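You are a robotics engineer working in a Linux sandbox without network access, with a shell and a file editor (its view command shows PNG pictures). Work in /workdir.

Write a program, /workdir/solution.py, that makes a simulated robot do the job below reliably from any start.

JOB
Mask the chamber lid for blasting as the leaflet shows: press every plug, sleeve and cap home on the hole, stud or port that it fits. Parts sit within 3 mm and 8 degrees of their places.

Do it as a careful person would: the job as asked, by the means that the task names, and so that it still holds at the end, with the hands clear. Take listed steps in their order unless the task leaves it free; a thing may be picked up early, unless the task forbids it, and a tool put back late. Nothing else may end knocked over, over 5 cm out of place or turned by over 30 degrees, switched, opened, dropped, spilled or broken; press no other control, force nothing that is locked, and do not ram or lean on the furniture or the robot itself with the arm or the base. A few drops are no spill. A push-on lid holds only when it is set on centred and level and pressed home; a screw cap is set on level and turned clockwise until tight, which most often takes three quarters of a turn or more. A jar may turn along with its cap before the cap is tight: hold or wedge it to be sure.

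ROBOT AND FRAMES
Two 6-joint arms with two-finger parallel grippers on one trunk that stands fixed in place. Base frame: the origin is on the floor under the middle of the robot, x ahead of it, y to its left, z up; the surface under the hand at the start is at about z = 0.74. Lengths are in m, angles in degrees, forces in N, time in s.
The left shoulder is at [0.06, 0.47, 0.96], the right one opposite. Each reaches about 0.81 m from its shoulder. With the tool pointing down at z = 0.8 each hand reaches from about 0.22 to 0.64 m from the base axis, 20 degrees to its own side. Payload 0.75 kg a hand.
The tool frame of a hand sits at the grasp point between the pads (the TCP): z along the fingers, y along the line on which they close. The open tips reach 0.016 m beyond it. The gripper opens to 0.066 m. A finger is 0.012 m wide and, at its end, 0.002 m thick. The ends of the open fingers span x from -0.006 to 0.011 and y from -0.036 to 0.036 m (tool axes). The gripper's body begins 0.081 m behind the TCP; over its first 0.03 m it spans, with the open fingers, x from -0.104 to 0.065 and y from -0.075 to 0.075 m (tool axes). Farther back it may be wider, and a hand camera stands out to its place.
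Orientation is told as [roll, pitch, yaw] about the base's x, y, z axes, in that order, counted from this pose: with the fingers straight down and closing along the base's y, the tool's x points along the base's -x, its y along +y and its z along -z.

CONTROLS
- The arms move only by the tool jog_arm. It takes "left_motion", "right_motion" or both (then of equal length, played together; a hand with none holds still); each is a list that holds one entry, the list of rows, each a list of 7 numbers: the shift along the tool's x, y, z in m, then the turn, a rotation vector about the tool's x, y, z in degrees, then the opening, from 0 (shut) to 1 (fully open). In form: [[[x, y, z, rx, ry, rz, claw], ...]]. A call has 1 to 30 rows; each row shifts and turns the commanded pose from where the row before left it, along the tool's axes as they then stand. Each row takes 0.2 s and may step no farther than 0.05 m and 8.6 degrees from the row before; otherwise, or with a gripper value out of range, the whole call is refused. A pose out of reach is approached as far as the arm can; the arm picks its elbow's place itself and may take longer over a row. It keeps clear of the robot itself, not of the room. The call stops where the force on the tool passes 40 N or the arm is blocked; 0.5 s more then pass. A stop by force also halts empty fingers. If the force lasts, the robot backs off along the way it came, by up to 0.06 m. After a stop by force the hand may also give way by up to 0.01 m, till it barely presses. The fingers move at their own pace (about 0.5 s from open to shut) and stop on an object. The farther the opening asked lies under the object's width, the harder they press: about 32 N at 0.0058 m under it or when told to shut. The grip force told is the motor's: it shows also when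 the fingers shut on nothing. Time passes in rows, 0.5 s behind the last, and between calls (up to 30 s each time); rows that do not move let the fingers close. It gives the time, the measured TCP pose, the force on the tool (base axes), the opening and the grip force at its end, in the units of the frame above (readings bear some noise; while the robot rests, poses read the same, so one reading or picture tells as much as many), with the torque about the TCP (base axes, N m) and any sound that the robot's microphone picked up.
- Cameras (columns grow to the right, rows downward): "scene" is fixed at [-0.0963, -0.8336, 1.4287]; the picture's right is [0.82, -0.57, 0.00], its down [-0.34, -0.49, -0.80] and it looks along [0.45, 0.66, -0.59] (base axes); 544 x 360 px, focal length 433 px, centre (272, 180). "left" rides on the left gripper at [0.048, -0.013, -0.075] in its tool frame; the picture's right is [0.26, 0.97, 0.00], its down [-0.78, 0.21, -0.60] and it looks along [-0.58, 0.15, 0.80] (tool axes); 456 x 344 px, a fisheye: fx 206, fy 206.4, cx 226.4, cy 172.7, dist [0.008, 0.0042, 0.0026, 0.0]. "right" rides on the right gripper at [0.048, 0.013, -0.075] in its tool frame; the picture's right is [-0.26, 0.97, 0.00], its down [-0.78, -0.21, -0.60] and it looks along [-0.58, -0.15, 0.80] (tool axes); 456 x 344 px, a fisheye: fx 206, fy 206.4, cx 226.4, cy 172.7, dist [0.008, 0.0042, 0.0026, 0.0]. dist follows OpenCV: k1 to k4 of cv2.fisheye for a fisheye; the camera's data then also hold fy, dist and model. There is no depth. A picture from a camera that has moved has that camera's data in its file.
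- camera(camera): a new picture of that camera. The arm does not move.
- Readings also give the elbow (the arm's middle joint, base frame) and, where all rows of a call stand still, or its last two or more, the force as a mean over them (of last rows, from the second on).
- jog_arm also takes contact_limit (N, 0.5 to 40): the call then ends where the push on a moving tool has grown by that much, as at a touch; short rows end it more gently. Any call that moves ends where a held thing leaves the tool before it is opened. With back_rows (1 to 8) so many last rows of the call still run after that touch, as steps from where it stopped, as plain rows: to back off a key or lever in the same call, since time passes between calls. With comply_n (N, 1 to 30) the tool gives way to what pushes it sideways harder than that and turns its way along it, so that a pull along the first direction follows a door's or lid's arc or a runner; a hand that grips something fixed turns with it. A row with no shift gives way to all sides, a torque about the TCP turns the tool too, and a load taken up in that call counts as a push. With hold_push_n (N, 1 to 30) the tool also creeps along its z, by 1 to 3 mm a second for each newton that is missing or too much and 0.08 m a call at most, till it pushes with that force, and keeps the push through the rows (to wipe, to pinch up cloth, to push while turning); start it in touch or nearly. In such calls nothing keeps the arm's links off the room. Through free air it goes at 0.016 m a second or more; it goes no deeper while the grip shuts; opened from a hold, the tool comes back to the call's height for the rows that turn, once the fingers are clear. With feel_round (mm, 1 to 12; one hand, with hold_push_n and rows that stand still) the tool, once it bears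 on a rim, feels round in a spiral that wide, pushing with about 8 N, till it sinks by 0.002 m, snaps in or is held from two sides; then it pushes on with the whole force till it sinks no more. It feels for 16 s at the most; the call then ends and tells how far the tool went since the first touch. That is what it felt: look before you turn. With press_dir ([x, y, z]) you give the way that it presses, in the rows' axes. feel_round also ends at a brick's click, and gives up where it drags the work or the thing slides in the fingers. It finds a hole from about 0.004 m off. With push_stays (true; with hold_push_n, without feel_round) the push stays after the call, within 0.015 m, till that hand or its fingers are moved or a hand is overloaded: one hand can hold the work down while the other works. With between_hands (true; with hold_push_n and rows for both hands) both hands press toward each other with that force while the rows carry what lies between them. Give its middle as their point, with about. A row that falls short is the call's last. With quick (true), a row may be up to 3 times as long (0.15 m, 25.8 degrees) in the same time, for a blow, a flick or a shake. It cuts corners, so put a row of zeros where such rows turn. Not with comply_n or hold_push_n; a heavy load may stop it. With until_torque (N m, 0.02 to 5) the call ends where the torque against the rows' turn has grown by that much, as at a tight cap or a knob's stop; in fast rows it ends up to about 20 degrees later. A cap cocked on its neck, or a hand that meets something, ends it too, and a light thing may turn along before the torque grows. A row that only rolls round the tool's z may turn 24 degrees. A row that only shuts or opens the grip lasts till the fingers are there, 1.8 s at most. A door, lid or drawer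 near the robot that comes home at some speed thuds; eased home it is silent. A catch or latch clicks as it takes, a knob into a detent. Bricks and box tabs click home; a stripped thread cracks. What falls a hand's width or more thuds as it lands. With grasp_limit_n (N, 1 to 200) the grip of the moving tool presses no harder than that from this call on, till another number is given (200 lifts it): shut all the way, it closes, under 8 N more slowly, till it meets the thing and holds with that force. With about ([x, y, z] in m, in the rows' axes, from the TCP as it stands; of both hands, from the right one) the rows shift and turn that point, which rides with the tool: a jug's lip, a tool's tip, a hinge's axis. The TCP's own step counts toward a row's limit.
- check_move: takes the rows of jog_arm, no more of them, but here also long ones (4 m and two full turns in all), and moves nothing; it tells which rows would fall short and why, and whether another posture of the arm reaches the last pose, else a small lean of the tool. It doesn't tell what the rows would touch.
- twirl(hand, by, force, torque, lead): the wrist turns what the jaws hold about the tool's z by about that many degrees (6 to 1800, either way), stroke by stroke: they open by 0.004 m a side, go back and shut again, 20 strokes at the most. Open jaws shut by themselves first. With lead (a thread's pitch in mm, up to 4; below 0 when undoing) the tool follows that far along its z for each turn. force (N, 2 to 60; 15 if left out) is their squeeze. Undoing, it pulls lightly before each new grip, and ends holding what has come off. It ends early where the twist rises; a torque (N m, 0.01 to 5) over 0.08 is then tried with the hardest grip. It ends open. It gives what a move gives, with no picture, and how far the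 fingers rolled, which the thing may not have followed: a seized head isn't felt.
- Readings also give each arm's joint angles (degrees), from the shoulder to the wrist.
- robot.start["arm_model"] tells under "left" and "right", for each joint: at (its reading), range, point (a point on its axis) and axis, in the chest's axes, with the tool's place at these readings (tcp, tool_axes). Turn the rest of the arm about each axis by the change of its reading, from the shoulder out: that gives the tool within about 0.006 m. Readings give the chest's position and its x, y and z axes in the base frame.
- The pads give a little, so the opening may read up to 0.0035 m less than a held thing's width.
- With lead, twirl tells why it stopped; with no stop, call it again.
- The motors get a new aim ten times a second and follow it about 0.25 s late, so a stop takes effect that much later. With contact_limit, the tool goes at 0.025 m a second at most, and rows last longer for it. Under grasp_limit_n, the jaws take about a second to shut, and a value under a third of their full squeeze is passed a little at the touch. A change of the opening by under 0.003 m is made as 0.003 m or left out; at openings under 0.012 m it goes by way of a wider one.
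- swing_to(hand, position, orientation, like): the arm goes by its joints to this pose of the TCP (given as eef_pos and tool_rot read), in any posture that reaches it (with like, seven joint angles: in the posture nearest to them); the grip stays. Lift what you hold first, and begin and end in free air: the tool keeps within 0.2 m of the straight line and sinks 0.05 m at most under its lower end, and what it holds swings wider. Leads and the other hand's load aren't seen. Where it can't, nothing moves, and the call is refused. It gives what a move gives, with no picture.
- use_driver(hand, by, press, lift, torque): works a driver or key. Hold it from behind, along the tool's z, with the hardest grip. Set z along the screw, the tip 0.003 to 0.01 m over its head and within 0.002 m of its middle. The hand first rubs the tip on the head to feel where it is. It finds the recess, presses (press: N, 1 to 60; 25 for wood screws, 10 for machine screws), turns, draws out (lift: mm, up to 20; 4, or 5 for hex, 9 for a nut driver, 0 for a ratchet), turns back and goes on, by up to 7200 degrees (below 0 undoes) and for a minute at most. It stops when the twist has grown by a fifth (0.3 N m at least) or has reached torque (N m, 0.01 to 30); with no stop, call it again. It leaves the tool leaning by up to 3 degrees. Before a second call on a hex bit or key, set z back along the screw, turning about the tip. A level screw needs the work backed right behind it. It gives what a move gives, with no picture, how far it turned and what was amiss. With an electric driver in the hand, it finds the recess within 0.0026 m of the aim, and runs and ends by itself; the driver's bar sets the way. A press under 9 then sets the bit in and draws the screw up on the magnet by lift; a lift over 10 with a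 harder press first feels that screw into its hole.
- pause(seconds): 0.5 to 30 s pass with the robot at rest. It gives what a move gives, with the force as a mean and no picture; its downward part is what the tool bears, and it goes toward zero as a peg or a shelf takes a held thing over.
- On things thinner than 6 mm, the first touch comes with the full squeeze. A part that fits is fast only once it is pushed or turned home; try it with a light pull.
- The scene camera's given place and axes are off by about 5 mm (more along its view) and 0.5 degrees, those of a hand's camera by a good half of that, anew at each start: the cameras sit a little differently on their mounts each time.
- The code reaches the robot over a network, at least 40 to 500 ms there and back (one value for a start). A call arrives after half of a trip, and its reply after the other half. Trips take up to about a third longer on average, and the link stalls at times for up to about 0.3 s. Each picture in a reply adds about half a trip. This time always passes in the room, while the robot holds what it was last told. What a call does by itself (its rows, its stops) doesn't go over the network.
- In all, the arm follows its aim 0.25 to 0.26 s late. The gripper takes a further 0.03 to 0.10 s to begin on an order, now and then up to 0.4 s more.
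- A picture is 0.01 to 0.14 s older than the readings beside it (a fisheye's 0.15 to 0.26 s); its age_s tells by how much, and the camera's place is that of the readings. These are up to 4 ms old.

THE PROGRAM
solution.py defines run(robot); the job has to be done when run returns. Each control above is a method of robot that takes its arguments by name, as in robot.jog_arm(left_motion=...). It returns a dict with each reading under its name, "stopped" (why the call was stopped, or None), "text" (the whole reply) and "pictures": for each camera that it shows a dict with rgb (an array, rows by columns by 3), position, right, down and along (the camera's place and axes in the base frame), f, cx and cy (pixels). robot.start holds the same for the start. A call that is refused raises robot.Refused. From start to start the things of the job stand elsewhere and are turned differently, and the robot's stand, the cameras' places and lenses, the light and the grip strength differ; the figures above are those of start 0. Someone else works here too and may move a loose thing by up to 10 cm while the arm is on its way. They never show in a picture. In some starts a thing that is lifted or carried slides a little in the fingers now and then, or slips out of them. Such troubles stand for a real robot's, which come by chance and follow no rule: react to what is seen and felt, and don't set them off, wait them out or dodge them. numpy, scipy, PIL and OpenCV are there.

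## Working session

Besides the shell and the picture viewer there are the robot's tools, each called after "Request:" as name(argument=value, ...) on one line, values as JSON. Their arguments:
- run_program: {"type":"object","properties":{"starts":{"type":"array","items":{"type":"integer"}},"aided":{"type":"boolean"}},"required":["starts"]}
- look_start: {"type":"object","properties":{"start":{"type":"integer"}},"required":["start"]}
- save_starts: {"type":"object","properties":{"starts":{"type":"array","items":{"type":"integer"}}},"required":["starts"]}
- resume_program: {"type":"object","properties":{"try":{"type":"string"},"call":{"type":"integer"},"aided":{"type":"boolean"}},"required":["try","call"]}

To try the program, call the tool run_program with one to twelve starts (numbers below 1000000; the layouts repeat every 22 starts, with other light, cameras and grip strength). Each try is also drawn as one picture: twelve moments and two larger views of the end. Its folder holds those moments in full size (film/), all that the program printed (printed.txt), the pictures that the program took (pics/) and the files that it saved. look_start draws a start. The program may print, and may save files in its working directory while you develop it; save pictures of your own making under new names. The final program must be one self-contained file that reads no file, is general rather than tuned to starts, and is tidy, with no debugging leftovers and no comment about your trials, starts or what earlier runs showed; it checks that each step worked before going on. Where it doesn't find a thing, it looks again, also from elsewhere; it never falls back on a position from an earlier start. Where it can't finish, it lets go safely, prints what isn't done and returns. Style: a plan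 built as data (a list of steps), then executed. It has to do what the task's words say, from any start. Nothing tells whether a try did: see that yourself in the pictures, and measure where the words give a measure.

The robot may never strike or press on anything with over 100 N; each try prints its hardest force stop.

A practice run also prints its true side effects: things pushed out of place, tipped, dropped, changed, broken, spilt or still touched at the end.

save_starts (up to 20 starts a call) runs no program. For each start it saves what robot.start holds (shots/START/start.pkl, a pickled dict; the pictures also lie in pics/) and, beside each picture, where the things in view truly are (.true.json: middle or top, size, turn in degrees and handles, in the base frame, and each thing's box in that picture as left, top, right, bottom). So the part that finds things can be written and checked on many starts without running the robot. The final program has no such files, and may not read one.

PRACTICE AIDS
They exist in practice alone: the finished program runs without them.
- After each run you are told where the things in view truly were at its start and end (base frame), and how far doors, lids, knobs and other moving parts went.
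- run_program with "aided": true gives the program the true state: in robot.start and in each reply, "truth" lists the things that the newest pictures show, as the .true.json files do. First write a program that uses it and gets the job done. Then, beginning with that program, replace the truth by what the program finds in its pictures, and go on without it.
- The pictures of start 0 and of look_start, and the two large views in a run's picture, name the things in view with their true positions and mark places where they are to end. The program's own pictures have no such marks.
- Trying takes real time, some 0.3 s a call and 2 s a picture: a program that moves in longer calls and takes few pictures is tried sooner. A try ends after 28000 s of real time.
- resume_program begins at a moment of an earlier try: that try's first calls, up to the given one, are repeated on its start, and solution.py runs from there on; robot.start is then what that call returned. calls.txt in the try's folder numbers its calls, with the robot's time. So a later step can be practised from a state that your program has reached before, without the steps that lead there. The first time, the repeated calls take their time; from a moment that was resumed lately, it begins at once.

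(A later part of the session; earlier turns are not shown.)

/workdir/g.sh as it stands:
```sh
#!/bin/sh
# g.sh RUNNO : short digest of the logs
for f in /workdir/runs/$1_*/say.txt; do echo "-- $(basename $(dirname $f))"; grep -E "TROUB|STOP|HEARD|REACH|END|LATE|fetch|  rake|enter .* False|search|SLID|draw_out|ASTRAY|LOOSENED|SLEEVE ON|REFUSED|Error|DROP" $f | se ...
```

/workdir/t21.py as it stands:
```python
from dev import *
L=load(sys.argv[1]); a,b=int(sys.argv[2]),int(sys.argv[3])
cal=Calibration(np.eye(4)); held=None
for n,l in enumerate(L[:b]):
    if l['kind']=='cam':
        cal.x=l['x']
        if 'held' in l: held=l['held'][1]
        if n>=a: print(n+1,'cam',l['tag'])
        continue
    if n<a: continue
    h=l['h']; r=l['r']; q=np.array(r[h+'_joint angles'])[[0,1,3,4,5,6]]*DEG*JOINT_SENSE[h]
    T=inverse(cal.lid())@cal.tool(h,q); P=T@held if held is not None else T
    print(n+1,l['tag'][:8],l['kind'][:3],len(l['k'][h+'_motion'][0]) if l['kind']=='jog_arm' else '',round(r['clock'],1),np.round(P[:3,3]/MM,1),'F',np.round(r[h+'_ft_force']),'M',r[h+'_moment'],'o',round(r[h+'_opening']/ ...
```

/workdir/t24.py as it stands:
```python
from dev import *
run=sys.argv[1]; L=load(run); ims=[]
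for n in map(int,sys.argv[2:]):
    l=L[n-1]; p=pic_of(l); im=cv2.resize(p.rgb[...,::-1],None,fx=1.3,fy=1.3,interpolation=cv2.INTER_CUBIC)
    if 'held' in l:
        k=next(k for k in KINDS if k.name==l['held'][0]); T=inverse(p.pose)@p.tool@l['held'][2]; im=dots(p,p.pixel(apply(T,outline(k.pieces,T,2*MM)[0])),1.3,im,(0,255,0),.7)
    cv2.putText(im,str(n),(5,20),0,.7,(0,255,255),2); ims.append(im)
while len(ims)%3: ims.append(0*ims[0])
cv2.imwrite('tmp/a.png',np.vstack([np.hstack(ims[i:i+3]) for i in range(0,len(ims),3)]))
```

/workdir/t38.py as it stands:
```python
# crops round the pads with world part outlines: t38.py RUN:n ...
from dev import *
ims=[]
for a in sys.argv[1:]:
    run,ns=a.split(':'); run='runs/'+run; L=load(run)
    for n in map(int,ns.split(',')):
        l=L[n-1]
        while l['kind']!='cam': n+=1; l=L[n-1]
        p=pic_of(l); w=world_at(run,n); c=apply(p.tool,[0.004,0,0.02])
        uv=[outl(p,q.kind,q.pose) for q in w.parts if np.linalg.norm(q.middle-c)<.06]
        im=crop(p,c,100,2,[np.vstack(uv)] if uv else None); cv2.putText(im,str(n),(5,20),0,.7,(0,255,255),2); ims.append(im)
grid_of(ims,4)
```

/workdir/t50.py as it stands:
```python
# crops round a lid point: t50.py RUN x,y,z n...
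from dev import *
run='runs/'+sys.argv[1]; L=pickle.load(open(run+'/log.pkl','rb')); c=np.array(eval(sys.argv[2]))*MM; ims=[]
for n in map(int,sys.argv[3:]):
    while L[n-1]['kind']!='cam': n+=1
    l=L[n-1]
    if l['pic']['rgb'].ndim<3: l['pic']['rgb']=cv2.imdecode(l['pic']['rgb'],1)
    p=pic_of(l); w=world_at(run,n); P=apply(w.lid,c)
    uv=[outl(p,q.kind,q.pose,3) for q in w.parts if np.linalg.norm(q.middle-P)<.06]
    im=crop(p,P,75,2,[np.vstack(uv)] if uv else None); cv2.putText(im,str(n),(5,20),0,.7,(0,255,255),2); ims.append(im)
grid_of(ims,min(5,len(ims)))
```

```bash
cd /workdir; ./g.sh 031 900 | sed -E 's/insert a [a-z ]+slipped out/slip/g'; grep -n -m3 -B8 -A3 STOPPED runs/031_start259/say.txt | cut -c1-200
```

```text
-- 031_start254
 DROP 319 blue; ! 321 slip; fetch 323 blue [-66.9, -51.5]; STOPPED 337 put_down; STOPPED 339 put_down; DROP 392 white; ! 394 slip; search 394; SLEEVE ON LID 454 8 [[118.0, -10.2], [-33.0, 39.0]]; fetch 454 white [-33.0, 39.0]; ! 465 take a sleeve slipped out; search 465; SLEEVE ON LID 521 8 [[118.0, -10.2], [-32.0, 29.0]]; fetch 521 white [-32.0, 29.0]; DROP 634 white; ! 636 slip; search 636; SLEEVE ON LID 694 8 [[2.0, -66.0]]; fetch 694 white [2.0, -66.0]; STOPPED 707 take; ! 709 take the hand does not come clear; STOPPED 710 recover; ! 714 recover the hand does not come clear; STOPPED 715 recover; ! 719 recover the hand does not come clear; STOPPED 720 recover; ! 724 recover the hand does not come clear; STOPPED 725 recover; ! 729 recover the hand does not come clear; STOPPED 730 recover; ! 734 recover the hand do

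-- 031_start255
 draw_out 200; DROP 209 green; ! 211 slip; search 211; ! 215 check_standing a small plug does not stand on its seat; ! 219 check_standing a small plug does not stand on its seat; fetch 221 green [-54.0, -104.0]; draw_out 233; DROP 363 blue; ! 365 slip; search 365; fetch 368 blue [-49.1, 25.0]; STOPPED 382 put_down; DROP 443 blue; ! 445 slip; DROP 509 white; ! 511 slip; search 511; SLEEVE ON LID 567 8 [[-144.7, 29.9], [-47.0, 71.0]]; fetch 567 white [-47.0, 71.0]; HEARD 576 take heard: pop; enter 616 False [-1.6, -1.1, 25.9] tilt 1 F [0, -2, -3]; LOOSENED 635; ! 637 check_standing a large plug does not stand on its seat; DROP 670 white; ! 672 slip; search 672; SLEEVE ON LID 728 8 [[-56.0, -25.0]]; fetch 728 white [-56.0, -25.0]; ! 738 take the jaws missed a sleeve

-- 031_start257
 ! 59 take a small plug is not as it was seen; DROP 73 green; ! 75 slip; search 76; fetch 78 green [11.9, 71.1]; STOPPED 93 take; ! 95 take a small plug slipped out; search 95; fetch 100 green [17.4, 46.7]; STOPPED 114 take; ! 115 take a small plug slipped out; search 116; fetch 118 green [0.8, 47.5]; ASTRAY 202 take [0.5, 1.0, -1.1, 1.7, 0.5, -0.0]; DROP 218 green; ! 220 slip; search 220; fetch 340 green [114.7, -59.8]; DROP 409 blue; ! 411 slip; fetch 413 blue [-64.5, -23.7]; fetch 517 blue [145.6, 32.6]; DROP 592 white; ! 594 slip; search 594; SLEEVE ON LID 651 8 [[-188.9, 341.3], [-16.0, 76.0]]; fetch 651 white [-16.0, 76.0]; fetch 669 white [-149.9, 1.5]; fetch 690 white [-149.2, -0.3]; fetch 708 white [-147.8, -1.5]; fetch 726 white [-149.2, -0.6]; fetch 744 white [-149.4, -0.6];

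-- 031_start258
 DROP 105 green; ! 107 slip; search 108; REACH 183 take right hand out of reach, approached as far as the arm can: row 15 (row 15: the arm would meet the robot's body; short by 0.007 m and 1.0 deg; ! 184 take the hand did not get there; REACH 246 take right hand out of reach, approached as far as the arm can: row 26 (row 26: the arm would meet the robot's body; short by 0.005 m and 1.0 deg; ! 247 take the hand did not get there; fetch 247 green [-202.5, 139.8]; DROP 347 green; ! 349 slip; DROP 444 blue; ! 446 slip; fetch 448 blue [-57.8, 50.7]; DROP 528 blue; ! 530 slip; fetch 532 blue [-23.7, -100.8]; DROP 625 white; ! 627 slip; search 627; SLEEVE ON LID 689 8 [[127.4, -49.4], [-30.0, 74.0]]; fetch 689 white [-30.0, 74.0]; fetch 711 white [-161.1, 109.8]; fe

-- 031_start259
 DROP 71 green; ! 73 slip; fetch 76 green [31.8, 113.2]; STOPPED 87 take; ! 91 take the hand does not come clear; STOPPED 92 recover; ! 96 recover the hand does not come clear; STOPPED 97 recover; ! 101 recover the hand does not come clear; STOPPED 102 recover; ! 106 recover the hand does not come clear; STOPPED 107 recover; ! 111 recover the hand does not come clear; STOPPED 112 recover; ! 116 recover the hand does not come clear; STOPPED 117 recover; ! 121 recover the hand does not come clear; STOPPED 122 recover; ! 126 recover the hand does not come clear; STOPPED 127 recover; ! 131 recover the hand does not come clear; STOPPED 132 recover; ! 136 recover the hand does not come clear; STOPPED 137 recover; ! 141 recover the hand does not come clear; STOPPED 142 recover; ! 146 recover the hand does not come clear; STOPPED 147 recover; ! 151 recover the hand doe

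-- 031_start263
 ASTRAY 12 survey [0.1, 0.6, 0.4, -0.4, 0.1, 0.2]; DROP 77 green; ! 79 slip; DROP 248 green; ! 250 slip; search 251; fetch 253 green [-52.2, -83.7]; ! 255 fetch a small plug is not as it was seen; fetch 257 green [-47.5, -77.6]; search 274; ! 278 take a small plug is not as it was seen; fetch 280 green [-171.1, 89.8]; fetch 297 green [-169.4, 90.8]; fetch 315 green [-168.8, 113.9]; fetch 334 green [-168.7, 111.8]; fetch 351 green [-169.1, 89.5]; fetch 371 green [-169.0, 93.1]; DROP 465 blue; ! 467 slip; fetch 469 blue [-62.4, 16.8]; ! 536 take a large plug is not as it was seen; DROP 553 blue; ! 555 slip; fetch 558 blue [-5.2, 68.8]; ! 573 take the hand does not come clear; ! 577 recover the hand does not come clear; STOPPED 578 recover; ! 582 recover the hand does not come clear; 

13-  review 74
14-  stray 76 green [257. 108.] [([31.8, 113.2], 44.8, 95, False, None)]
15-   now [4, 3, 2, 1, 2, 2]
16- fetch 76 green [31.8, 113.2]
17-  refit 78 0.9 [0.3, -0.8, 0.0] 1
18-  rough 0.8 left lean 18 slope 6 open 47
19-  refit 80 0.91 [0.1, -0.1, -0.0] 0
20-  refit 82 0.9 [-0.1, -0.1, -0.1] 0
21:   STOPPED 87 take stopped in row 7 (left hand): the force on the tool passed its limit at 40 N (the readings are from after the stop); the commanded pose is now the measured one
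22-  !! TROUBLE 91 take the hand does not come clear
23-  recover 91
24:   STOPPED 92 recover stopped in row 7 (left hand): the force on the tool passed its limit at 40 N (the readings are from after the stop); the commanded pose is now the measured one
25-  !! TROUBLE 96 recover the hand does not come clear
26-  recover 96
27:   STOPPED 97 recover stopped in row 7 (left hand): the force on the tool passed its limit at 49 N (the readings are from after the stop); the commanded pose is now the measured one
28-  !! TROUBLE 101 recover the hand does not come clear
29-  recover 101
30-   STOPPED 102 recover stopped in row 7 (left hand): the force on the tool passed its limit at 46 N (the readings are from after the stop); the commanded pose is now the measured one
```

```bash
cd /workdir && python t21.py runs/031_start259 82 93 | cut -c1-130; python t21.py runs/031_start254 702 711 | cut -c1-130; python t21.py runs/031_start263 566 575 | cut -c1-130;  python t21.py runs/031_start257 89 95 | cut -c1-130; python t38.py 031_start259:80,82 031_start254:697,699 031_start263:561,563 031_start257:81,83
```

```text
83 take jog 9 237.3 [ 35.  102.9   4. ] F [-2.  2.  1.] M [-0.05, -0.01, -0.06] o 55.8 0.0 [] 
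84 take jog 3 238.9 [ 36.1 101.7   6.7] F [-1.  3. -2.] M [-0.06, 0.0, 0.03] o 55.8 0.1 [] 
85 take jog 3 240.7 [ 34.9 101.8   5.7] F [-0.  1.  1.] M [0.01, 0.04, -0.01] o 55.8 0.1 [] 
86 take jog 3 242.4 [ 35.4 102.    5.5] F [ 2. -0.  3.] M [-0.52, 0.06, -0.22] o 27.3 28.0 [] 
87 take jog 9 244.6 [ 35.8 102.1   6.3] F [ 1. -1. -1.] M [-0.43, -0.13, -0.22] o 27.3 27.9 [] stopped in row 7 (left hand): the f
88 take swi  245.7 [ 35.8 102.1   6.3] F [ 2. -1.  0.] M [-0.41, -0.06, -0.09] o 27.3 27.7 [] 
89 take jog 4 247.5 [ 35.3 102.    5.8] F [ 10. -11.  -7.] M [-0.48, -0.12, -0.14] o 27.0 28.4 [] 
90 take jog 4 249.2 [ 35.6 102.1   6. ] F [ 12. -14.  -7.] M [-0.43, -0.09, -0.16] o 27.0 27.5 [] 
91 take jog 4 251.0 [ 35.2 102.1   5.4] F [ 8. -8. -8.] M [-0.39, -0.14, -0.1] o 27.0 27.8 [] 
92 recover jog 9 253.3 [ 35.9 102.2   6.9] F [ 1.  1. -0.] M [-0.42, -0.1, -0.11] o 26.7 28.1 [] stopped in row 7 (left hand): the
93 recover swi  254.6 [ 35.9 102.2   6.9] F [ 3. -1.  0.] M [-0.32, -0.04, -0.06] o 26.7 28.3 [] 
703 take jog 3 1658.2 [ -9.4 -65.1  -2.6] F [ 1.  1. -1.] M [-0.06, 0.03, -0.04] o 49.0 0.1 [] 
704 take jog 3 1664.4 [ -8.4 -66.4  -2.6] F [ 1. -1. -2.] M [0.03, -0.14, -0.02] o 20.7 33.2 [] 
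705 take jog 9 1666.9 [-10.6 -67.    3.9] F [ 15.  11. -24.] M [0.08, -0.51, 0.01] o 19.3 33.2 [] 
706 take jog 4 1668.5 [ -9.9 -67.    4.5] F [  8.   5. -18.] M [-0.13, -0.22, -0.06] o 19.1 33.0 [] 
707 take jog 4 1670.6 [-12.5 -62.1   7.9] F [ 2.  2. -0.] M [-0.01, 0.04, 0.01] o 14.3 0.1 [] stopped in row 4 (right hand): the f
708 take swi  1671.5 [-12.8 -62.4   8. ] F [-0. -0. -1.] M [0.04, -0.04, 0.02] o 14.3 0.1 [] 
709 take jog 4 1673.1 [-13.8 -62.4   8.3] F [ 11.   7. -18.] M [0.17, 0.02, 0.02] o 7.6 33.1 [] 
710 recover jog 9 1674.9 [-13.3 -62.6   7.9] F [1. 1. 0.] M [0.04, 0.01, -0.07] o 7.6 32.6 [] stopped in row 6 (right hand): the f
711 recover swi  1675.9 [-13.3 -62.6   7.9] F [-0. -1. -0.] M [0.28, -0.13, -0.03] o 7.6 33.3 [] 
567 take jog 3 1178.2 [-0.3 60.2  4.2] F [ 0.  1. -2.] M [-0.04, 0.03, -0.05] o 51.1 0.1 [] 
568 take jog 3 1179.5 [-0.9 59.3  4. ] F [-1. -0. -0.] M [0.04, -0.04, -0.03] o 51.1 0.0 [] 
569 take jog 3 1185.5 [-2.4 64.2  4.8] F [ 1.  0. -2.] M [0.15, -0.07, 0.01] o 22.8 26.0 [] 
570 take jog 9 1187.9 [-5.5 64.4  9.2] F [ 18.  19. -24.] M [0.41, 0.09, 0.11] o 22.8 26.1 [] 
571 take jog 4 1189.3 [-5.1 63.8  9. ] F [  8.   9. -15.] M [0.32, -0.04, -0.06] o 22.8 25.9 [] 
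572 take jog 4 1190.7 [-4.9 64.6 10. ] F [  8.   8. -16.] M [0.27, 0.03, -0.04] o 22.5 25.5 [] 
573 take jog 4 1192.1 [-4.6 63.9  9.5] F [  9.  10. -14.] M [0.15, 0.03, -0.02] o 22.5 25.9 [] 
574 recover jog 9 1194.5 [-6.7 56.  15.7] F [ 15.  14. -13.] M [0.06, 0.22, 0.05] o 7.1 26.4 [] 
575 recover jog 4 1195.9 [-6.8 56.1 15.8] F [ 12.  12. -10.] M [-0.02, 0.11, -0.09] o 7.4 26.4 [] 
90 take jog 3 240.1 [-4.4 56.   7.3] F [-2.  1. -0.] M [-0.03, -0.06, -0.03] o 46.6 0.1 [] 
91 take jog 3 241.4 [-3.  55.1  7.6] F [-0. -0. -1.] M [-0.02, -0.07, 0.02] o 46.6 0.1 [] 
92 take jog 3 243.0 [-3.  54.1  9. ] F [ 2. -2.  1.] M [0.01, -0.01, -0.45] o 16.3 33.2 [] 
93 take jog 9 244.4 [-8.  54.9 17.5] F [-3.  5.  8.] M [0.63, -0.05, -0.32] o 5.3 32.8 [] stopped in row 4 (left hand): the force 
94 take swi  245.3 [-7.6 56.2 19. ] F [3. 0. 2.] M [0.38, 0.04, -0.31] o 0.0 8.2 [] 
95 take jog 4 246.9 [-1.  52.5 44.2] F [ 2. -1. -1.] M [-0.04, -0.02, -0.01] o 0.0 24.0 [] 
```

View /workdir/tmp/a.png

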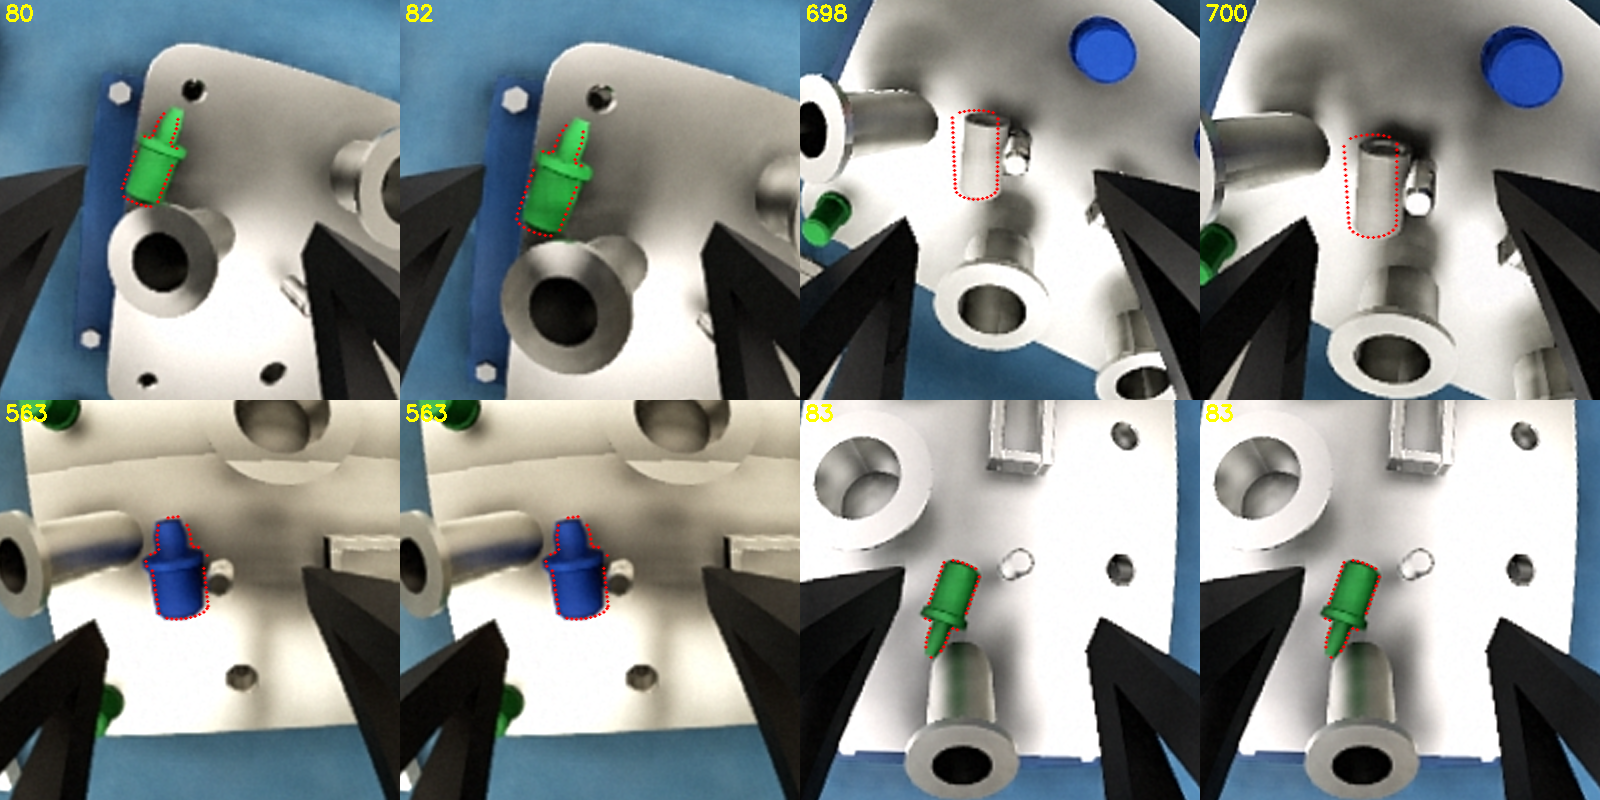

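```bash
cd /workdir; awk '/fetch 651/{f=1} /fetch 726/{f=0} f' runs/031_start257/say.txt | cut -c1-100; echo; awk '/fetch 323/{f=1} /DROP 392/{f=0} f' runs/031_start254/say.txt | cut -c1-110 | head -24;  python t21.py runs/031_start254 333 341 | cut -c1-130
```

```text
 fetch 651 white [-16.0, 76.0]
  rough 0.0 left lean 3 slope 0 open 24
  took 661 13.0
  put_aside 661
  put_down 661
  review 667
   now [0, 0, 2, 1, 2, 2]
 fetch 669 white [-149.9, 1.5]
  refit 671 1.0 [0.2, 0.4, -0.0] 0
  rough 0.0 left lean 3 slope 0 open 24
  refit 674 0.92 [-0.3, -0.1, -0.3] 3
  refit 676 0.93 [-0.1, -0.1, 0.0] -5
  took 682 13.0
  put_aside 682
  put_down 682
  review 688
   now [0, 0, 2, 1, 2, 2]
 fetch 690 white [-149.2, -0.3]
  refit 692 0.98 [-0.1, 0.1, -0.0] 1
  rough 0.0 left lean 3 slope 0 open 24
  refit 695 0.94 [0.2, 0.1, -0.5] -2
  refit 697 0.89 [-0.1, -0.0, -0.0] 0
  took 700 13.0
  put_aside 700
  put_down 700
  review 706
   now [0, 0, 2, 1, 2, 2]
 fetch 708 white [-147.8, -1.5]
  refit 710 0.98 [0.1, -0.1, -0.0] 5
  rough 0.0 left lean 3 slope 0 open 24
  refit 713 0.82 [-1.0, 0.1, -0.0] 0
  refit 715 0.88 [-0.1, 0.0, -0.4] 3
  took 718 12.7
  put_aside 718
  put_down 718
  review 724
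   now [0, 0, 2, 1, 2, 2]

 fetch 323 blue [-66.9, -51.5]
  refit 325 0.97 [-0.0, 1.3, -2.6] -3
  rough 0.3 right lean 6 slope -6 open 28
  refit 328 0.63 [0.2, -0.2, 0.4] 1
  refit 330 0.52 [0.1, -0.0, 0.5] 4
  took 335 17.0
  put_aside 335
  put_down 335
   STOPPED 337 put_down stopped in row 8 (right hand): the force on the tool passed its limit at 44 N (the rea
   STOPPED 339 put_down stopped in row 6 (right hand): the force on the tool passed its limit at 46 N (the rea
  review 343
   now [0, 1, 2, 1, 2, 2]
 route 345 [28.8, -457.1] 3.8 ['r b-50 l45 w26>seat'] 0s
  refit 347 0.84 [0.1, 0.6, 0.1] 1
  refit 349 0.75 [0.0, -0.1, 0.3] 0
  took 353 14.5
  held 354 0.96 tip [-0.2, 0.2, -0.1] turn [0.2, -1.0, -0.3]
  held 357 0.84 tip [-0.1, -0.4, 2.4] turn [-0.3, 3.6, 0.4]
  held 359 0.79 tip [0.2, -0.3, 1.3] turn [-0.1, 3.0, 0.1]
  lined 363 [0.4, -0.6, 13.1] tilt 0 F [1, -2, 0] lean 48 lid [0.1, 0.1, -0.0]
  enter 365 True [-0.1, 0.4, 5.1] tilt 1 F [-4, -8, 10]
    bear 366 9 0.0 [-0.3, 0.2, 4.8] tilt 1 F [1, -1, 9]
    bear 367 13 0.0 [-0.3, 0.2, 4.1] tilt 1 F [-1, 1, 14]
    bear 368 16 0.0 [-0.2, 0.0, 2.2] tilt 1 F [2, 2, 11]
334 take jog 3 764.4 [-71.  -57.5  -1. ] F [2. 0. 1.] M [0.0, 0.02, -0.02] o 17.0 33.6 [] 
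335 take jog 9 766.9 [-71.4 -56.6  33.9] F [ 1.  0. -2.] M [-0.08, 0.03, -0.07] o 17.0 33.0 [] 
336 put_down jog 21 772.0 [  32.2 -476.7   12.3] F [-2.  1.  1.] M [-0.02, -0.06, -0.03] o 17.0 32.9 [] 
337 put_down jog 8 774.6 [  39.1 -479.5   -4.5] F [-2.  2.  5.] M [0.93, 0.69, 0.31] o 17.0 32.7 [] stopped in row 8 (right hand):
338 put_down swi  775.6 [  39.2 -479.3   -4.5] F [-0.  0. -1.] M [0.04, 0.03, -0.02] o 17.0 32.7 [] 
339 put_down jog 9 777.7 [  40.8 -478.9   -3.9] F [-1.  1.  4.] M [0.91, 0.69, 0.3] o 17.0 32.6 [] stopped in row 6 (right hand): 
340 put_down swi  778.7 [  40.2 -479.3   -3.8] F [-1.  0. -0.] M [0.1, 0.04, -0.02] o 17.0 33.5 [] 
341 let_go jog 2 779.9 [  40.6 -479.8   -2.7] F [-1. -0.  0.] M [0.06, 0.01, 0.05] o 17.0 33.4 [] 
```

```bash
cd /workdir && awk '/fetch 257/{f=1} /DROP 465/{f=0} f' runs/031_start263/say.txt | grep -vE "put_down|now|bear|refit" | cut -c1-100 | awk '{printf "%s;", $0}' | sed 's/  */ /g' | cut -c1-2200; echo; echo; grep -nE "HEARD|^==" runs/031_start263/say.txt | awk '{printf "%s;", $0}' | sed 's/  */ /g' | cut -c1-1200; python t24.py runs/031_start254 330 345 347
```

```text
 fetch 257 green [-47.5, -77.6]; rough 0.0 right lean 0 slope 0 open 25; took 266 13.6; put_aside 266; review 272; stray 274 green [223. 116.] []; search 274; route 276 [-174.7, 92.5] 7.7 ['r b95 l0 w22>bench', 'r b60 l35 w22>seat'] 1s; !! TROUBLE 278 take a small plug is not as it was seen; recover 278; review 278; route 280 [-171.1, 89.8] inf [] 1s; fetch 280 green [-171.1, 89.8]; rough 0.0 right lean 0 slope 0 open 25; took 289 13.6; put_aside 289; review 295; route 297 [-169.4, 90.8] inf [] 1s; fetch 297 green [-169.4, 90.8]; rough 0.0 right lean 0 slope 0 open 25; took 307 13.6; put_aside 307; review 313; route 315 [-168.8, 113.9] inf [] 1s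; fetch 315 green [-168.8, 113.9]; rough 0.0 right lean 0 slope 0 open 25; took 326 13.6; put_aside 326; review 332; route 334 [-168.7, 111.8] inf [] 1s; fetch 334 green [-168.7, 111.8]; rough 0.0 right lean 0 slope 0 open 25; took 343 13.6; put_aside 343; review 349; route 351 [-169.1, 89.5] inf [] 1s; fetch 351 green [-169.1, 89.5]; rough 0.0 right lean 0 slope 0 open 25; took 363 13.6; put_aside 363; review 369; route 371 [-169.0, 93.1] inf [] 1s; fetch 371 green [-169.0, 93.1]; rough 0.0 right lean 0 slope 0 open 25; took 384 13.6; put_aside 384; review 390; route 392 [-162.0, 128.2] 6.3 ['l b-65 l30 w22>hole', 'r b-15 l14 w22>seat'] 1s; took 405 10.8; held 406 1.00 tip [2.1, 0.1, -3.4] turn [-0.2, 1.2, 0.5]; held 409 0.87 tip [1.0, -0.3, -1.3] turn [0.1, 3.5, -0.4]; held 411 0.92 tip [0.2, -0.2, -0.3] turn [0.2, 0.8, -0.4]; lined 418 [-0.3, -1.1, 13.9] tilt 0 F [3, -2, -1] lean 66 lid [0.1, 0.1, 0.1]; enter 420 True [0.4, -0.7, 0.6] tilt 0 F [-3, 3, 3]; route 424 [-47.8, 52.1] 1.7 ['r b-15 l14 w22>seat'] 1s; took 435 10.8; held 436 0.96 tip [0.1, -0.3, -2.0] turn [0.2, 7.5, -0.1]; held 438 1.00 tip [0.3, -0.1, -2.3] turn [0.0, 7.6, -0.0]; held 441 0.92 tip [0.4, -0.0, 0.3] turn [-0.2, 1.7, 0.1]; held 443 0.92 tip [0.2, -0.1, 0.3] turn [-0.3, 0.9, 0.1]; lined 445 [0.2, 0.5, 14.0] tilt 0 F [0, 0, 0] lean 22 lid [0.4, -0.1, 0.1]; enter 447 True [0.4, 0.1, 5.0] tilt 0 F [-1, -3, 9]; press 450 SNAP [0.6, -0.3, 1.7] tilt 0 F [-1, 3, 12];== middle front hole 454 t 933.8; route 454 [16.3, -341.3] 3.8 ['r b-55 l40 w26>seat'] 


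7:== rear left corner hole 65 t 146.0;40:== rear right corner hole 123 t 285.4;70:== front left corner hole 176 t 388.8;93:== front right corner hole 220 t 472.9;225:== middle front hole 454 t 933.8;272:== left front hole 533 t 1094.8;353:== right front hole 661 t 1363.9;449:== left stud 741 t 1536.0;481: HEARD 864 take heard: pop;512:== right stud 919 t 1966.4;570:== slot 1091 t 2329.5;632:== left upright port 1195 t 2551.5;648:== right upright port 1222 t 2601.3;710:== left slanted port 1325 t 2831.3;718: HEARD 1341 insert heard: thud;757:== right slanted port 1410 t 3010.9;829:== front left corner hole 1540 t 3254.2;839:== right front hole 1639 t 3530.3;
```

View /workdir/tmp/a.png

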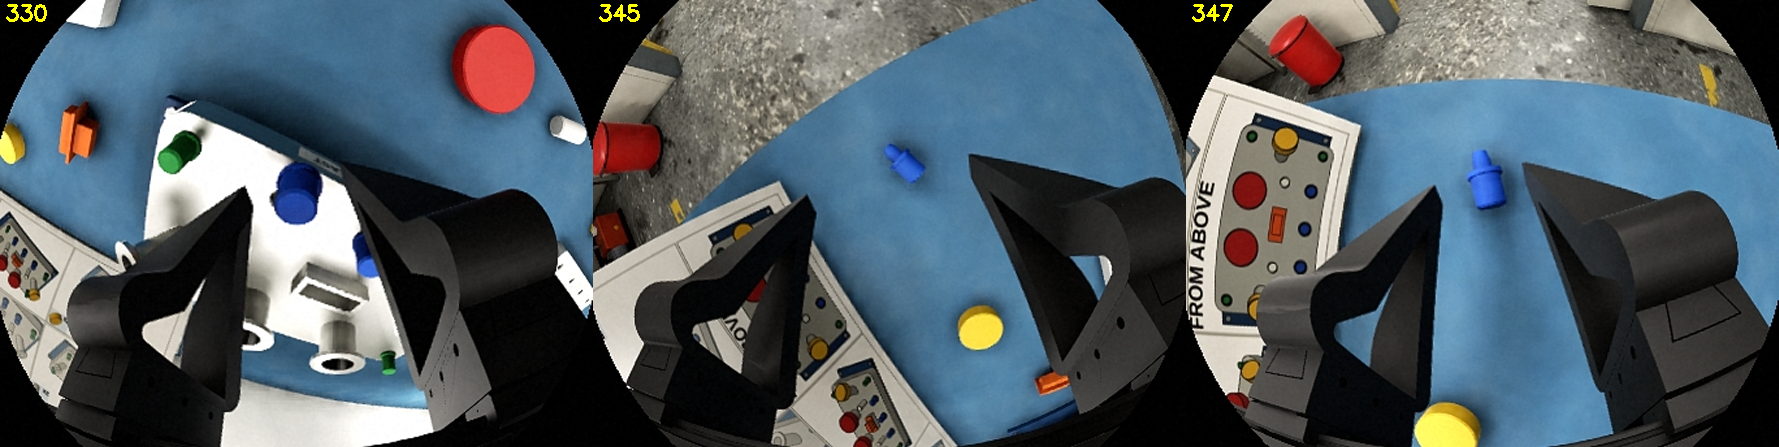

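```bash
cd /workdir && for s in 254 255 257 258 263; do echo "-- $s"; awk '/LOOSENED/{f=1} /^==|END/{f=0} f' runs/031_start$s/say.txt | grep -vE "bear|refit|  now|thumb [0-9]+$" | cut -c1-70 | head -16 | awk '{printf "%s;", $0}' | sed 's/  */ /g'; echo; done; grep -nE "HEARD|^==" runs/031_start254/say.txt | awk '{printf "%s;", $0}' | sed 's/  */ /g' | cut -c1-900; echo; awk '/== left front hole/{f=1} /== left stud/{f=0} f' runs/031_start254/say.txt | grep -E "press|enter|==|bear" | cut -c1-80 | tail -14
```

```text
-- 254
 LOOSENED 1419; standing 1421 [0.83, 0.79, 0.76]; press 1424 NO SNAP top [-0.6, 0.4, 0.6] F [-2, 0, 9]; press 1431 NO SNAP top [-0.7, 0.5, 0.2] F [0, 0, 33]; standing 1436 [0.96, 0.94, 0.85]; press 1442 NO SNAP top [1.9, -1.1, 1.1] F [2, 1, 7]; press 1449 NO SNAP top [2.0, -1.0, 0.5] F [-2, 0, 32]; standing 1454 [0.86, 0.83, 0.77]; press 1457 NO SNAP top [-0.2, -1.4, 0.3] F [-1, 0, 11]; press 1464 NO SNAP top [0.0, -1.3, 0.0] F [1, 0, 31]; standing 1469 [0.84, 0.81, 0.77]; press 1473 NO SNAP top [-0.9, 0.7, 0.6] F [1, 1, 11]; press 1480 NO SNAP top [-0.7, 1.1, 0.1] F [0, 0, 33];
-- 255
 LOOSENED 635; standing 637 [0.0, 0.0, 0.0]; !! TROUBLE 637 check_standing a large plug does not stand on its sea; recover 637; review 637; LOOSENED 1941; standing 1944 [0.96, 0.91, 0.83]; press 1948 NO SNAP top [1.5, 0.6, 1.7] F [1, 0, 10]; press 1955 NO SNAP top [1.7, 0.3, 1.7] F [-2, -1, 31]; press 1966 NO SNAP top [0.3, -0.1, 1.3] F [-3, 2, 10]; press 1973 NO SNAP top [0.6, 0.2, 1.4] F [-1, 1, 31]; standing 1978 [0.98, 0.97, 0.93]; press 1981 NO SNAP top [1.1, 0.3, 1.5] F [-2, 1, 9]; press 1988 NO SNAP top [0.9, 0.8, 1.7] F [-1, 0, 31]; standing 1993 [0.91, 0.92, 0.88]; press 1996 NO SNAP top [-1.2, 1.1, 1.3] F [1, -1, 8];
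-- 257
 LOOSENED 1546; standing 1548 [0.97, 0.96, 0.91]; press 1551 NO SNAP top [0.7, 1.1, 0.6] F [-2, 3, 7]; press 1558 NO SNAP top [0.7, 1.5, 0.6] F [-2, 2, 34]; standing 1563 [0.96, 0.94, 0.88]; press 1570 NO SNAP top [1.1, 0.3, 0.4] F [-2, 2, 9]; press 1577 NO SNAP top [1.2, 0.1, 0.3] F [3, -1, 34]; standing 1582 [0.78, 0.75, 0.68]; press 1588 NO SNAP top [-0.0, 0.8, 0.8] F [-1, -1, 10]; press 1595 NO SNAP top [1.0, -0.2, 0.6] F [-3, 0, 33]; standing 1600 [0.71, 0.67, 0.65]; press 1604 NO SNAP top [0.4, 1.4, 1.5] F [-1, 0, 9]; press 1611 NO SNAP top [0.9, 1.5, 0.8] F [-4, 0, 32];
-- 258
 LOOSENED 1648; standing 1650 [0.96, 0.94, 0.91]; press 1655 NO SNAP top [0.8, 0.1, 0.8] F [-1, 1, 12]; press 1662 NO SNAP top [0.9, -0.1, 0.6] F [-2, -1, 37]; standing 1667 [0.93, 0.93, 0.87]; press 1670 NO SNAP top [1.3, 0.2, 1.1] F [-1, 1, 9]; press 1677 NO SNAP top [1.4, 0.2, 0.9] F [-1, -1, 29]; standing 1682 [0.78, 0.75, 0.72]; press 1687 NO SNAP top [-0.0, 0.4, 1.2] F [0, 0, 10]; press 1694 NO SNAP top [0.3, 0.7, 0.8] F [0, 0, 30]; standing 1699 [0.96, 0.92, 0.82]; press 1702 NO SNAP top [1.1, 0.1, 1.4] F [0, 3, 5]; press 1709 NO SNAP top [0.9, -0.2, 1.0] F [0, 1, 31];
-- 263
 LOOSENED 915; standing 917 [0.0, 0.0, 0.0]; !! TROUBLE 917 check_standing a small plug does not stand on its sea; recover 917; review 917; LOOSENED 1469; press 1479 NO SNAP top [1.5, 0.5, 0.5] F [-2, 1, 10]; press 1486 NO SNAP top [1.5, 0.2, 0.1] F [-1, 0, 37]; standing 1491 [0.82, 0.78, 0.75]; press 1496 NO SNAP top [-0.0, 0.6, 0.6] F [-2, -3, 10]; press 1503 NO SNAP top [0.7, 0.3, 0.4] F [1, 1, 36]; standing 1508 [0.9, 0.84, 0.75]; press 1514 NO SNAP top [0.5, -1.6, 1.5] F [4, 1, 4]; press 1521 NO SNAP top [0.3, -2.3, 0.8] F [5, -1, 32]; standing 1526 [0.98, 0.96, 0.93]; press 1530 NO SNAP top [0.4, -0.1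, 0.9] F [1, -1, 11];
4:== rear left corner hole 58 t 142.7;20:== rear right corner hole 87 t 221.5;44:== front left corner hole 133 t 319.7;67:== front right corner hole 178 t 418.6;87:== middle front hole 222 t 513.1;103:== left front hole 247 t 567.1;127:== right front hole 291 t 665.2;171:== left stud 373 t 843.6;239:== right stud 606 t 1420.6;346:== slot 849 t 1881.7;443:== left upright port 1009 t 2117.9;540:== right upright port 1169 t 2353.1;603:== left slanted port 1268 t 2502.8;633:== right slanted port 1317 t 2604.1;744:== right stud 1483 t 2967.6;768:== slot 1597 t 3230.3;902:== left upright port 1841 t 3834.0;935:== right upright port 1886 t 3948.7;

    bear 272 14 1.0 [0.5, 0.0, 3.9] tilt 1 F [1, 3, 10]
  press 272 NO SNAP [0.5, 0.0, 3.9] tilt 1 F [1, 3, 10]
    bear 286 10 0.0 [0.1, 1.1, -0.4] [1, 2, 9]
  press 286 NO SNAP top [-0.7, -2.8, 3.8] F [0, -3, 9]
    bear 287 16 0.0 [-0.2, 0.5, -0.2] [-1, -2, 12]
    bear 288 21 0.0 [-1.8, -0.3, -3.0] [0, 0, 18]
  press 288 SNAP top [1.3, -2.3, 0.7] F [0, 0, 18]
== right front hole 291 t 665.2
  enter 365 True [-0.1, 0.4, 5.1] tilt 1 F [-4, -8, 10]
    bear 366 9 0.0 [-0.3, 0.2, 4.8] tilt 1 F [1, -1, 9]
    bear 367 13 0.0 [-0.3, 0.2, 4.1] tilt 1 F [-1, 1, 14]
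    bear 368 16 0.0 [-0.2, 0.0, 2.2] tilt 1 F [2, 2, 11]
    bear 369 14 1.0 [-0.3, 0.3, 0.8] tilt 1 F [2, 4, 11]
  press 369 SNAP [-0.3, 0.3, 0.8] tilt 1 F [2, 4, 11]
```

```bash
cd /workdir && sed -i 's/crop(p,P,75,2,/crop(p,P,*((75,2) if not __import__("os").environ.get("Z") else (36,4)),/' t50.py; Z=1 python t50.py 031_start254 -48,-52,10 396 446 690 700 1421 1600 1700 1843 1900 2010; awk '/== slot 1597/{f=1} /== left upright port 1841/{f=0} f' runs/031_start254/say.txt | grep -vE "bear|refit|  now|put_down|review|recover [0-9]+$|held" | cut -c1-70 | awk '{printf "%s;", $0}' | sed 's/  */ /g' | cut -c1-2600
```

```text
== slot 1597 t 3230.3; route 1597 [-13.9, -200.0] 5.5 ['r b-85 l20 w53>bench', 'r b-30 l29 w; took 1604 42.8; route 1612 [31.1, -300.6] 2.6 ['r b-30 l28 w53>seat'] 0s; took 1621 42.8; DROP 1623 orange; !! TROUBLE 1625 insert a slot plug slipped out; search 1625; stray 1627 orange [179. 222.] [([-32.7, -36.8], 45.2, 105, False, No; fetch 1627 orange [-32.7, -36.8]; rough 2.9 right lean 11 slope -12 open 57; !! TROUBLE 1637 take a slot plug slipped out; search 1637; stray 1639 orange [343. 108.] []; stray 1641 orange [210. 173.] [([-31.9, -33.7], 44.4, 106, False, No; fetch 1641 orange [-31.9, -33.7]; rough 3.1 right lean 11 slope -12 open 57; !! TROUBLE 1653 take a slot plug slipped out; search 1653; stray 1657 orange [185. 151.] [([-22.4, -27.6], 50.5, 180, False, No; fetch 1657 orange [-22.4, -27.6]; rough 1.2 right lean 6 slope -6 open 29; took 1669 18.6; put_aside 1669; route 1677 [-169.6, 122.4] 8.0 ['l b150 l30 w53>bench', 'l b-75 l30 w; took 1688 42.8; route 1698 [-11.6, 390.1] 5.8 ['l b-80 l25 w53>bench', 'r b35 l24 w53; took 1708 42.8; route 1715 [-170.0, 118.1] 2.4 ['r b30 l28 w53>seat'] 0s; took 1726 42.8; lined 1738 [-1.1, 0.1, 12.7] tilt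 1 F [-2, -2, 2] lean 34 lid [-0.2,; enter 1745 False [-0.7, -0.2, 17.7] tilt 2 F [-1, -2, -3]; lined 1761 [0.4, -1.0, 12.0] tilt 0 F [-1, -2, -1] lean 31 lid [0.0,; enter 1768 False [-0.9, -1.1, 18.4] tilt 2 F [-1, -2, -2]; lined 1778 [-0.1, -0.4, 12.6] tilt 1 F [2, 0, 2] lean 31 lid [-0.3, ; enter 1785 False [-0.7, 0.3, 17.3] tilt 2 F [-1, -1, -3]; !! TROUBLE 1790 insert the slot plug does not go in at the slot; put_aside 1790; route 1798 [29.3, -216.4] 1.9 ['r b-35 l24 w53>seat'] 0s; took 1806 42.8; lined 1817 [0.7, -0.2, 12.0] tilt 1 F [0, 0, 0] lean 35 lid [0.2, 0.; enter 1823 True [0.2, -0.0, 6.9] tilt 1 F [3, 1, 3]; press 1827 NO SNAP [0.2, 0.0, 6.5] tilt 1 F [4, 1, 11]; thumb 1831; standing 1833 [0.85, 0.87, 0.91]; press 1836 NO SNAP top [-2.3, -2.2, 6.0] F [1, 1, 11]; press 1838 SNAP top [-0.3, -0.8, 1.2] F [1, 2, 15];
```

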